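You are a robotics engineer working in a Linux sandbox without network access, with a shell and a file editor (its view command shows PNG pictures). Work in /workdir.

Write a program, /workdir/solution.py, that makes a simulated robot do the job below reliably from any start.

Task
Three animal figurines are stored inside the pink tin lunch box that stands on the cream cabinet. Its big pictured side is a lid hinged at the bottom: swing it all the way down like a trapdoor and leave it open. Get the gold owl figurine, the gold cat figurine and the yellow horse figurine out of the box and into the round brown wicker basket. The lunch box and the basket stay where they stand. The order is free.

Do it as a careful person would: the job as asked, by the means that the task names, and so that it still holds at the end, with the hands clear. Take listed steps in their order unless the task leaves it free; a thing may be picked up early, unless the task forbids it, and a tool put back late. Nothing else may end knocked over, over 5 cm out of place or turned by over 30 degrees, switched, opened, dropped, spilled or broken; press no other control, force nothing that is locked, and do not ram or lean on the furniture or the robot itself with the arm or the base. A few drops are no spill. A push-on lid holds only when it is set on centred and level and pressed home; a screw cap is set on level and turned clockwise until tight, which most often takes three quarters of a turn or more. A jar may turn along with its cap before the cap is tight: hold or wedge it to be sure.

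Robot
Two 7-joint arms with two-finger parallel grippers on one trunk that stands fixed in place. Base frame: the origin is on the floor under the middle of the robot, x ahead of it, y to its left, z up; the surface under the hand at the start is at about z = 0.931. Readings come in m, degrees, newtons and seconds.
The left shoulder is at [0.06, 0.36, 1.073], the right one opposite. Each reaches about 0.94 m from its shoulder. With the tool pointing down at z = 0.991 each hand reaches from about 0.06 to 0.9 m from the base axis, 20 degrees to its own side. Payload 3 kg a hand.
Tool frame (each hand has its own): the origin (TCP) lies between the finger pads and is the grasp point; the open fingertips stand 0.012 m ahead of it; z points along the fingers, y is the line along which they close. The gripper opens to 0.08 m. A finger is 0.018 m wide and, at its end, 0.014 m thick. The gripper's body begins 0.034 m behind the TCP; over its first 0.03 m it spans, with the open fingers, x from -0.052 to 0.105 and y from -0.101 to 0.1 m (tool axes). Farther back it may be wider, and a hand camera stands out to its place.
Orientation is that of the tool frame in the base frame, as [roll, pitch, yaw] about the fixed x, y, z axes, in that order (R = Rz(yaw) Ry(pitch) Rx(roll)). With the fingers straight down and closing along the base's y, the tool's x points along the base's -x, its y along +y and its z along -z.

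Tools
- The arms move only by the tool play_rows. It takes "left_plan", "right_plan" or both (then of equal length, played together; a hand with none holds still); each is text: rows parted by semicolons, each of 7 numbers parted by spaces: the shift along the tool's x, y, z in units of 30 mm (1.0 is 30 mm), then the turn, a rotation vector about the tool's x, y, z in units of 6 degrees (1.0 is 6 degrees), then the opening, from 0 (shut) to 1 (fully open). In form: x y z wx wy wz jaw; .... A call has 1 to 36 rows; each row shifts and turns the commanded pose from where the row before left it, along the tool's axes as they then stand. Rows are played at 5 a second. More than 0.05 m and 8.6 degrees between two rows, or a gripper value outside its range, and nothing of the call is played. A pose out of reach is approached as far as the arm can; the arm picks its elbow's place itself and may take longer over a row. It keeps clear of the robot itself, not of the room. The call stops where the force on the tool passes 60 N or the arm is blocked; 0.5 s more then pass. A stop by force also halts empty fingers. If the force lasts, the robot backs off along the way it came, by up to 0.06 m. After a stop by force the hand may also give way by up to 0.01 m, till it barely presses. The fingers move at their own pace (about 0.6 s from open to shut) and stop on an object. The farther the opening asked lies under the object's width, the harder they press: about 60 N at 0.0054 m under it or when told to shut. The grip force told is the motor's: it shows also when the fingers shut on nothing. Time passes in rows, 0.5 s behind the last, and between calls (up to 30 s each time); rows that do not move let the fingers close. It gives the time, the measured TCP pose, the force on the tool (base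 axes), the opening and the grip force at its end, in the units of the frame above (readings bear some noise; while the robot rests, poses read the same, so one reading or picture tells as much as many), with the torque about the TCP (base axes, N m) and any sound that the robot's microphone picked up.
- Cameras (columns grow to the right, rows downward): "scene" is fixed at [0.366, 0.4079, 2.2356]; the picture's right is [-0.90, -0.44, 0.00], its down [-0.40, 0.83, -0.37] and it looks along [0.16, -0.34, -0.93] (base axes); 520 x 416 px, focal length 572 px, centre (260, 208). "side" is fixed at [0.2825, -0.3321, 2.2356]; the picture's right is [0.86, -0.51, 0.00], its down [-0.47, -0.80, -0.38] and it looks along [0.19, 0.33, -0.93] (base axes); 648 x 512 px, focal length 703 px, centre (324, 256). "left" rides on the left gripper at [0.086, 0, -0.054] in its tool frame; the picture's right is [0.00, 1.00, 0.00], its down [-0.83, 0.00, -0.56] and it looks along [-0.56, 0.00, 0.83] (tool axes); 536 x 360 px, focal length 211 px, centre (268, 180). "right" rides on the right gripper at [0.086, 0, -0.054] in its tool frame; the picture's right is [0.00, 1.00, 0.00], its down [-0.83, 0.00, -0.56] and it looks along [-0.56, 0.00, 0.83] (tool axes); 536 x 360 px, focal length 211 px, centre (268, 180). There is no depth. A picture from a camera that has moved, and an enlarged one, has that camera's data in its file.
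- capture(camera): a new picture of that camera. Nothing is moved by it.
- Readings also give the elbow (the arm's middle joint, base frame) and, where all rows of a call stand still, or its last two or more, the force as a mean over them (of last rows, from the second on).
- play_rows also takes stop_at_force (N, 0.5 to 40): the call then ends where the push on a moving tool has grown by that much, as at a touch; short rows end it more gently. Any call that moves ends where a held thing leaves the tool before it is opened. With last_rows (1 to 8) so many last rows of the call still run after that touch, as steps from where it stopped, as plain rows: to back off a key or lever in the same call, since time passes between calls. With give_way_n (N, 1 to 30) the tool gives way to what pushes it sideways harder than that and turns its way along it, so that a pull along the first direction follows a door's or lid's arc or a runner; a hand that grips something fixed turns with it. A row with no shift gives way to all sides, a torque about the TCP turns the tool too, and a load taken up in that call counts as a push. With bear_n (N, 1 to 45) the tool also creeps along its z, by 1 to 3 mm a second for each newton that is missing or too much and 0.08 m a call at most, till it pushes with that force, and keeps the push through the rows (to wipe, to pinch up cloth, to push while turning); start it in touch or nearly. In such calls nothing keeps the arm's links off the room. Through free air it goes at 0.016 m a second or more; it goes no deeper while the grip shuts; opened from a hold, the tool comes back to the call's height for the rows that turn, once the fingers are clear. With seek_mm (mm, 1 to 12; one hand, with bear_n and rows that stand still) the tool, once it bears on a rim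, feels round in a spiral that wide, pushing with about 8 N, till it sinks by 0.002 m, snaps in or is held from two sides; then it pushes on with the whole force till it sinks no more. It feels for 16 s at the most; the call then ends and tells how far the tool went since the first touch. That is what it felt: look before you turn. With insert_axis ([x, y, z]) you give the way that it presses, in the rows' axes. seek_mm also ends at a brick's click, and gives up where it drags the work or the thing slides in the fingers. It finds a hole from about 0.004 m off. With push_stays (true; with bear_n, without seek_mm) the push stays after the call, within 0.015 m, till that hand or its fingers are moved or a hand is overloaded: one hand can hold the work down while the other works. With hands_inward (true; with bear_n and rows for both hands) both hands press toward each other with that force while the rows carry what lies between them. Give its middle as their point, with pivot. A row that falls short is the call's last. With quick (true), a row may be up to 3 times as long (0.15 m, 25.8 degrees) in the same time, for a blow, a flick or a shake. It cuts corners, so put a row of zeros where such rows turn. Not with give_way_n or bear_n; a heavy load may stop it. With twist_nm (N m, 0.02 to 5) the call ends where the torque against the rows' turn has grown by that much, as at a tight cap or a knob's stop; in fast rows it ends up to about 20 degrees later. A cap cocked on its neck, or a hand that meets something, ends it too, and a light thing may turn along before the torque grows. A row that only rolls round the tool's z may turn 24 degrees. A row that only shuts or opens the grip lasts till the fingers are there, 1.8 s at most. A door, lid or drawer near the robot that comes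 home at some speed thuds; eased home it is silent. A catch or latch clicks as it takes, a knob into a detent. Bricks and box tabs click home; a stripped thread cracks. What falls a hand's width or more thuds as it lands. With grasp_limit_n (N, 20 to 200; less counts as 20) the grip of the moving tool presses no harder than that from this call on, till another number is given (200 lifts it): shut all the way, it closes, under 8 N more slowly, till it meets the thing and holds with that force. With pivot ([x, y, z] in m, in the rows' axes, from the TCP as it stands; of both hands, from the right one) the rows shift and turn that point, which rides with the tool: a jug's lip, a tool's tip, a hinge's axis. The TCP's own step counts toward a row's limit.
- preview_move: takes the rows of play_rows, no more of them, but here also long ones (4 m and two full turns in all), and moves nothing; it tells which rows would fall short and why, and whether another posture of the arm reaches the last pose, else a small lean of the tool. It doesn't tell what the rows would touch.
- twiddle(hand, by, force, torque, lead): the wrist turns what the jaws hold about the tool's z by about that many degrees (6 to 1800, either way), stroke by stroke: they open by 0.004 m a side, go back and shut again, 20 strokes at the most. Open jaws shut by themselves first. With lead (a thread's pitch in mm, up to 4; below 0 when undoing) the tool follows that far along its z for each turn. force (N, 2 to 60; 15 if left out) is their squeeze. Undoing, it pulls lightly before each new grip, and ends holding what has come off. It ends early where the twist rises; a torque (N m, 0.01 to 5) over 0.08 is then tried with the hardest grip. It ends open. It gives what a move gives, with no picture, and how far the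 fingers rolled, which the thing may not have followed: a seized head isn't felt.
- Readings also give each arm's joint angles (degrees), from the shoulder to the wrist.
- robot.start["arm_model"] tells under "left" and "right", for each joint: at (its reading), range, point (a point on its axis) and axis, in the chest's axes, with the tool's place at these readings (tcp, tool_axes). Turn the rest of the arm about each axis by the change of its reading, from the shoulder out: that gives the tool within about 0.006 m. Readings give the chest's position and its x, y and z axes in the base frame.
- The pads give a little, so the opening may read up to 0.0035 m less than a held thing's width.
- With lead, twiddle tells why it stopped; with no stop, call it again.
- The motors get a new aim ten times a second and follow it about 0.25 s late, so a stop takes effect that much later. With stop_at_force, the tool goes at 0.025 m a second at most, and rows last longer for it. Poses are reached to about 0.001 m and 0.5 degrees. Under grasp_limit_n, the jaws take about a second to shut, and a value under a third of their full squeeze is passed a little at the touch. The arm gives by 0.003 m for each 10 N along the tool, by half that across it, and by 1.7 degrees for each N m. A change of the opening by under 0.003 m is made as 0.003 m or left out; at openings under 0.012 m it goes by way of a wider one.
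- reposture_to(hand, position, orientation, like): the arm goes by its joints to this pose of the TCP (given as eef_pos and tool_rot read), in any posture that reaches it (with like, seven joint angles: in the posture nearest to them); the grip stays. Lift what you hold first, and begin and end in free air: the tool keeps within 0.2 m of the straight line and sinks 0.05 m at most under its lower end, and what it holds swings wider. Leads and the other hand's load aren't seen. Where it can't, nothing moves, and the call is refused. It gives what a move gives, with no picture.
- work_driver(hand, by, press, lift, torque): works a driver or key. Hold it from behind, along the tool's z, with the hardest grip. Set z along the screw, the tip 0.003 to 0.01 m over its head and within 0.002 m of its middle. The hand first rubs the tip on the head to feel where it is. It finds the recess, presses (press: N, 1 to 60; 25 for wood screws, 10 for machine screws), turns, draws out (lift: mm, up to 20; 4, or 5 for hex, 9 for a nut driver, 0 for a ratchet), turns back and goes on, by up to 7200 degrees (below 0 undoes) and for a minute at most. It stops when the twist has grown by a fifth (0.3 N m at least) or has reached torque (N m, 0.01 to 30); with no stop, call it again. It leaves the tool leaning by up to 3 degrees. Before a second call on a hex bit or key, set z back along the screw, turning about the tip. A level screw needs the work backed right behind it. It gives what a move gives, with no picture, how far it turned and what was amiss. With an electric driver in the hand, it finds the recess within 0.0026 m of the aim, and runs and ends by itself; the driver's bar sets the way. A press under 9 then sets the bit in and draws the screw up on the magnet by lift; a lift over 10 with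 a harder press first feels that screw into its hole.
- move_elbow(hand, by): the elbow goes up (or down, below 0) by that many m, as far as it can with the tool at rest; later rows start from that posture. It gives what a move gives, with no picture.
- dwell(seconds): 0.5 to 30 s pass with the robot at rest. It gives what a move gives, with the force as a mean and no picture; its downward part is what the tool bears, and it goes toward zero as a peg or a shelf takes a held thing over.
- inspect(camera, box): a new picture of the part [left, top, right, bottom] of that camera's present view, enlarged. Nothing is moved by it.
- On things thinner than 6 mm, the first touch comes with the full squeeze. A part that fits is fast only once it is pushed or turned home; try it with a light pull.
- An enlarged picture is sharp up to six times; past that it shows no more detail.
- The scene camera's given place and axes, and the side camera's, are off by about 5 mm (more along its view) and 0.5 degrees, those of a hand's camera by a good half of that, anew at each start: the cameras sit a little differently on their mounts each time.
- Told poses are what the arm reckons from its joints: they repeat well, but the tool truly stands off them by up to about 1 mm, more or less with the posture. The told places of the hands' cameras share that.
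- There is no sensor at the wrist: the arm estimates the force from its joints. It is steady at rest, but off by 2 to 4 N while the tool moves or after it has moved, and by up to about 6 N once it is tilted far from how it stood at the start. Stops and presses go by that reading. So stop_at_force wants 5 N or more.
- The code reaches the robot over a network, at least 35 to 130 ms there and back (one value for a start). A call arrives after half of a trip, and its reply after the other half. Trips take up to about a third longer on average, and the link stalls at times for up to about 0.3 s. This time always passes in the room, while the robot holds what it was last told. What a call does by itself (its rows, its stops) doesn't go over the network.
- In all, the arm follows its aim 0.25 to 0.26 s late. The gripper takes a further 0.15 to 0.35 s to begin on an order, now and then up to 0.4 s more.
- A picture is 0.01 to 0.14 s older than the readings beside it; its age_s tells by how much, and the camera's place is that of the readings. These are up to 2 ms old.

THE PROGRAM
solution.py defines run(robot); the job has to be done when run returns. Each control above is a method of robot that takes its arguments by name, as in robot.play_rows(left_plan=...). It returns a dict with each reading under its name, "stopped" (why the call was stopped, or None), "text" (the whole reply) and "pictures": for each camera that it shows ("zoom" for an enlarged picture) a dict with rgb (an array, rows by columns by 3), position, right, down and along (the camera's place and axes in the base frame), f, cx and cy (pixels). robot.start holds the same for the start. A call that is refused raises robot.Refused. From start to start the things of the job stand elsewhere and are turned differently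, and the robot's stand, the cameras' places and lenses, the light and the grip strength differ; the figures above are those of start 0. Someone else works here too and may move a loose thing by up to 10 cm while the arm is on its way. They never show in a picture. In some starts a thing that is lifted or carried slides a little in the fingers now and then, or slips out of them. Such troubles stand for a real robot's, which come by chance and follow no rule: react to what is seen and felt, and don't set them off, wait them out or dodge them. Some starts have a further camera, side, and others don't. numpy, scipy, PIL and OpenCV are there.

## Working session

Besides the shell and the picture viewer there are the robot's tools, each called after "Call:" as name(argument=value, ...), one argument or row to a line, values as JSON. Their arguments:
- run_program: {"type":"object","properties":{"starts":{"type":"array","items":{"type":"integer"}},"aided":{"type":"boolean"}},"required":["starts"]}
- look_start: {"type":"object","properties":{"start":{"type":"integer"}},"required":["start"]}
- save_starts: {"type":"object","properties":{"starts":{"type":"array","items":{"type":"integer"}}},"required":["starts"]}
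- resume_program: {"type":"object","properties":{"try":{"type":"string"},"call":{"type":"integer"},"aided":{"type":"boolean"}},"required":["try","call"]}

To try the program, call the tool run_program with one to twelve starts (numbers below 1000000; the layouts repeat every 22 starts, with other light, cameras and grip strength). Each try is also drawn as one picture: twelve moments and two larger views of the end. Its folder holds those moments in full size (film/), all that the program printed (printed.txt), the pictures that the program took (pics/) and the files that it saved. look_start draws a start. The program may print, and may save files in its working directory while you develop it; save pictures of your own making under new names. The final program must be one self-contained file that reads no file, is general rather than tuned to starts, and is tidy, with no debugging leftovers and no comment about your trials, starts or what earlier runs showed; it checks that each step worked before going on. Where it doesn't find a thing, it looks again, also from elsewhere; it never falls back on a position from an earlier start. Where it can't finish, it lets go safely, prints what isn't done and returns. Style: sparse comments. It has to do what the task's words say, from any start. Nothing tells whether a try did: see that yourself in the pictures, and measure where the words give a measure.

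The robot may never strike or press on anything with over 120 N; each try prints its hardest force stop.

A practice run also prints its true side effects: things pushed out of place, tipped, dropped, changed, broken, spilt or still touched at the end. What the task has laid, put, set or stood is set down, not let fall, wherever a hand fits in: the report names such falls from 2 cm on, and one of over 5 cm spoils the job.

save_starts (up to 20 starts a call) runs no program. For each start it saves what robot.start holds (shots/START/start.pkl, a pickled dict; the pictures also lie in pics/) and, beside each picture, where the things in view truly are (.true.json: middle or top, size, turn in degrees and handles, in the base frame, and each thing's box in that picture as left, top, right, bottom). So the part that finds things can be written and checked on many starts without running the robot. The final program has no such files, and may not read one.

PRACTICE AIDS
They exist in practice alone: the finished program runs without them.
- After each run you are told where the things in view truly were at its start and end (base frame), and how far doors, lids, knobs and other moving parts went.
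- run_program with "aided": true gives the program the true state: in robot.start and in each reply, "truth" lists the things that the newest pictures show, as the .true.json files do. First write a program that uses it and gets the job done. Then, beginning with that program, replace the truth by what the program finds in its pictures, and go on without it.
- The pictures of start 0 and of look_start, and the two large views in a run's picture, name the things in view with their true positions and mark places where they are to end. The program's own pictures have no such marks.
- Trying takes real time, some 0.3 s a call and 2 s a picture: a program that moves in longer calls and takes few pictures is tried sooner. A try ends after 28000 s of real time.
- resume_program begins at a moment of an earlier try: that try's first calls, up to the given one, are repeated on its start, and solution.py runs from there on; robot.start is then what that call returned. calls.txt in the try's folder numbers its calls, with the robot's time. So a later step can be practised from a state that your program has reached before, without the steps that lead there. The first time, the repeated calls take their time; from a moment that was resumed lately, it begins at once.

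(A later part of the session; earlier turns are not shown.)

View /workdir/v/ends.png

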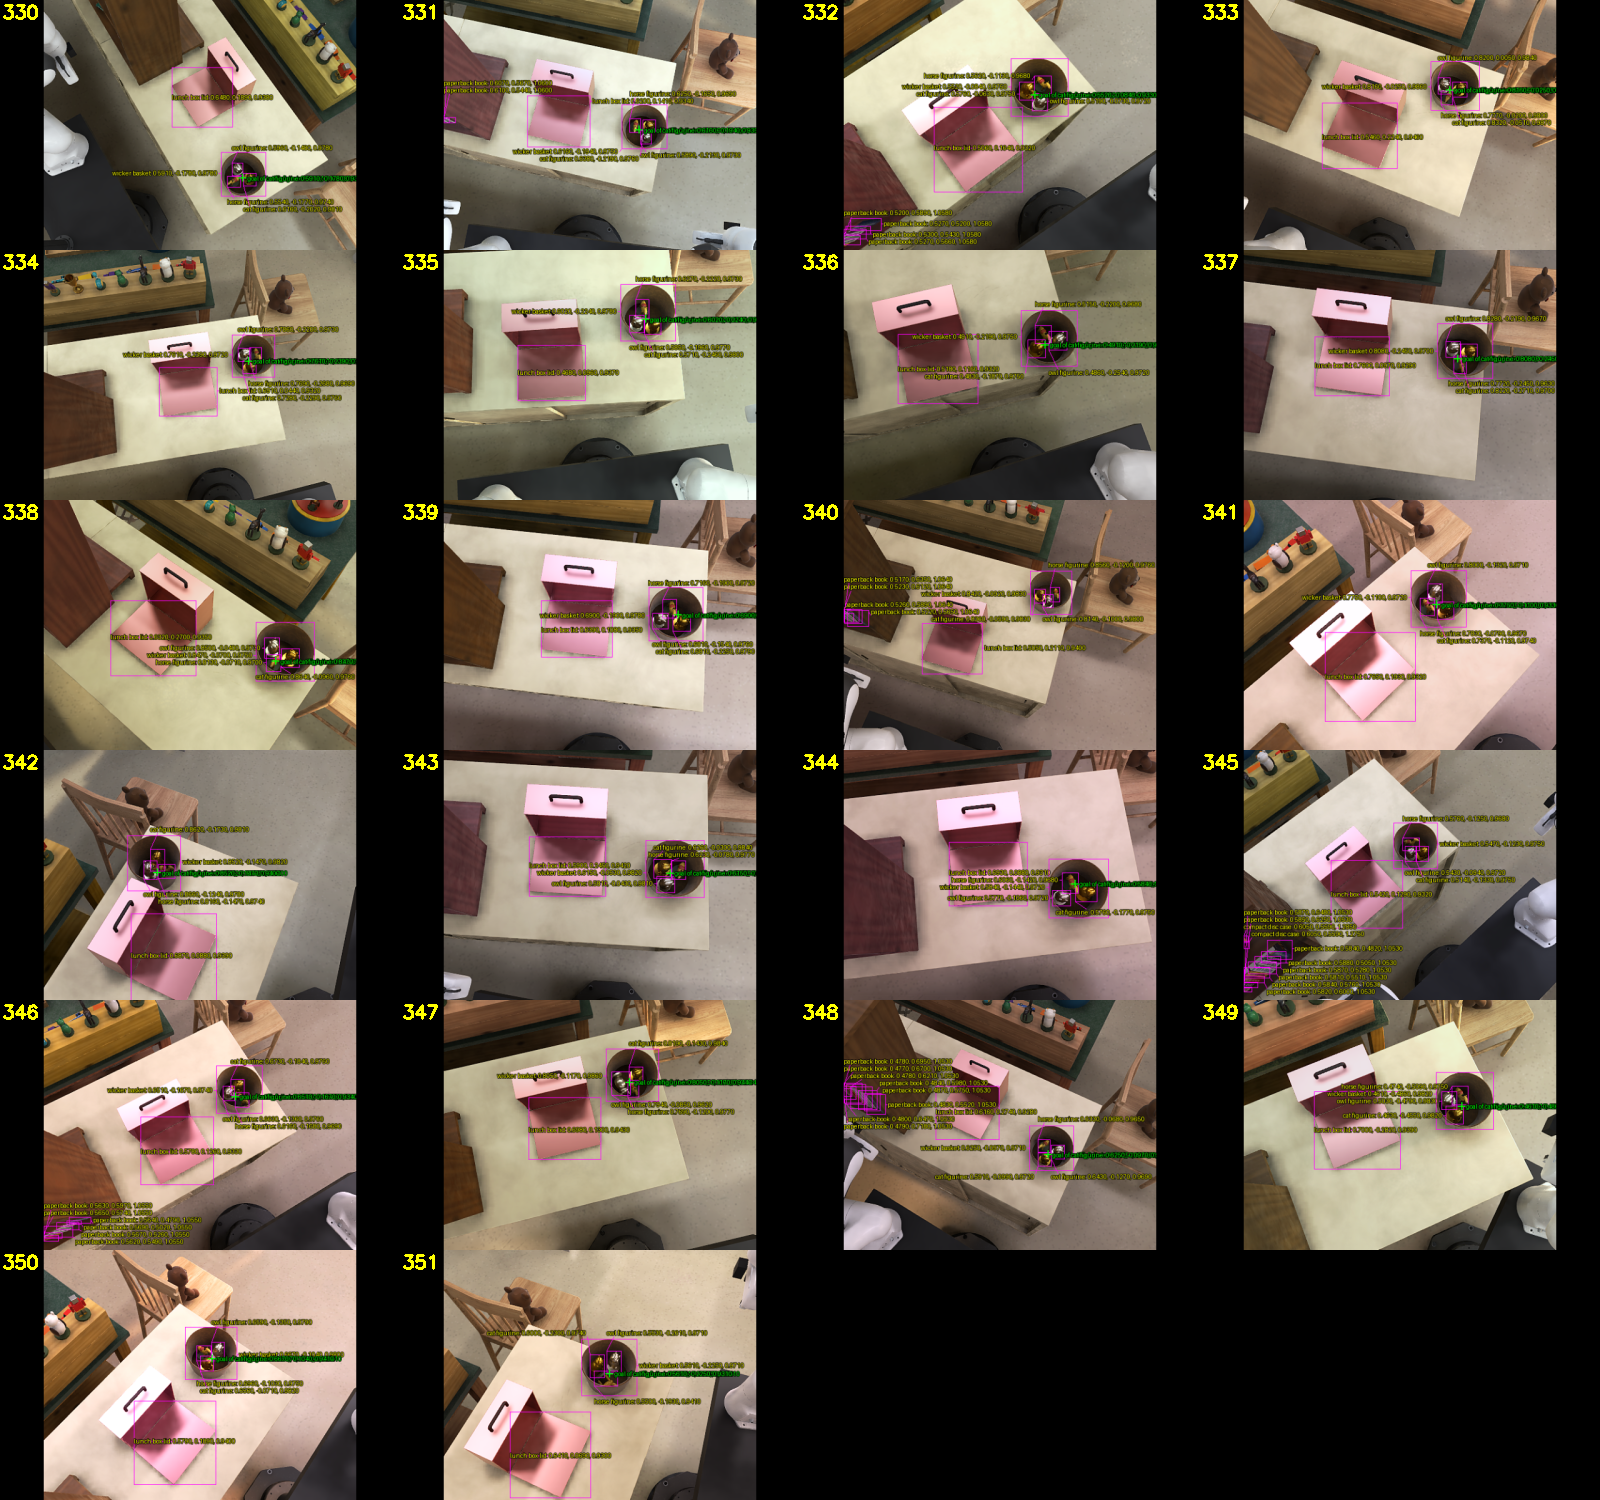

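View /workdir/runs/064_start351/film.png

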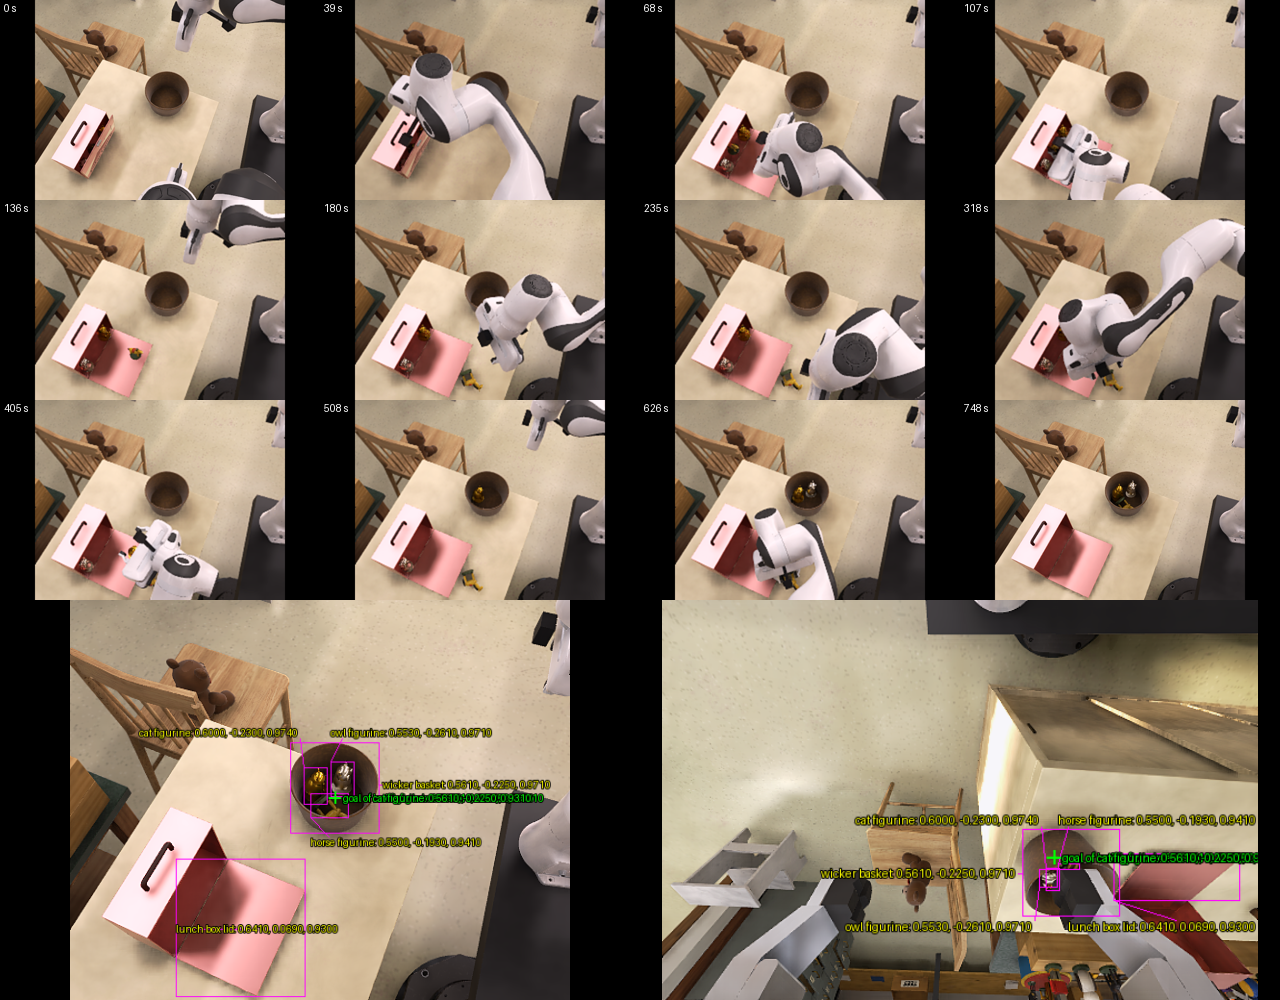

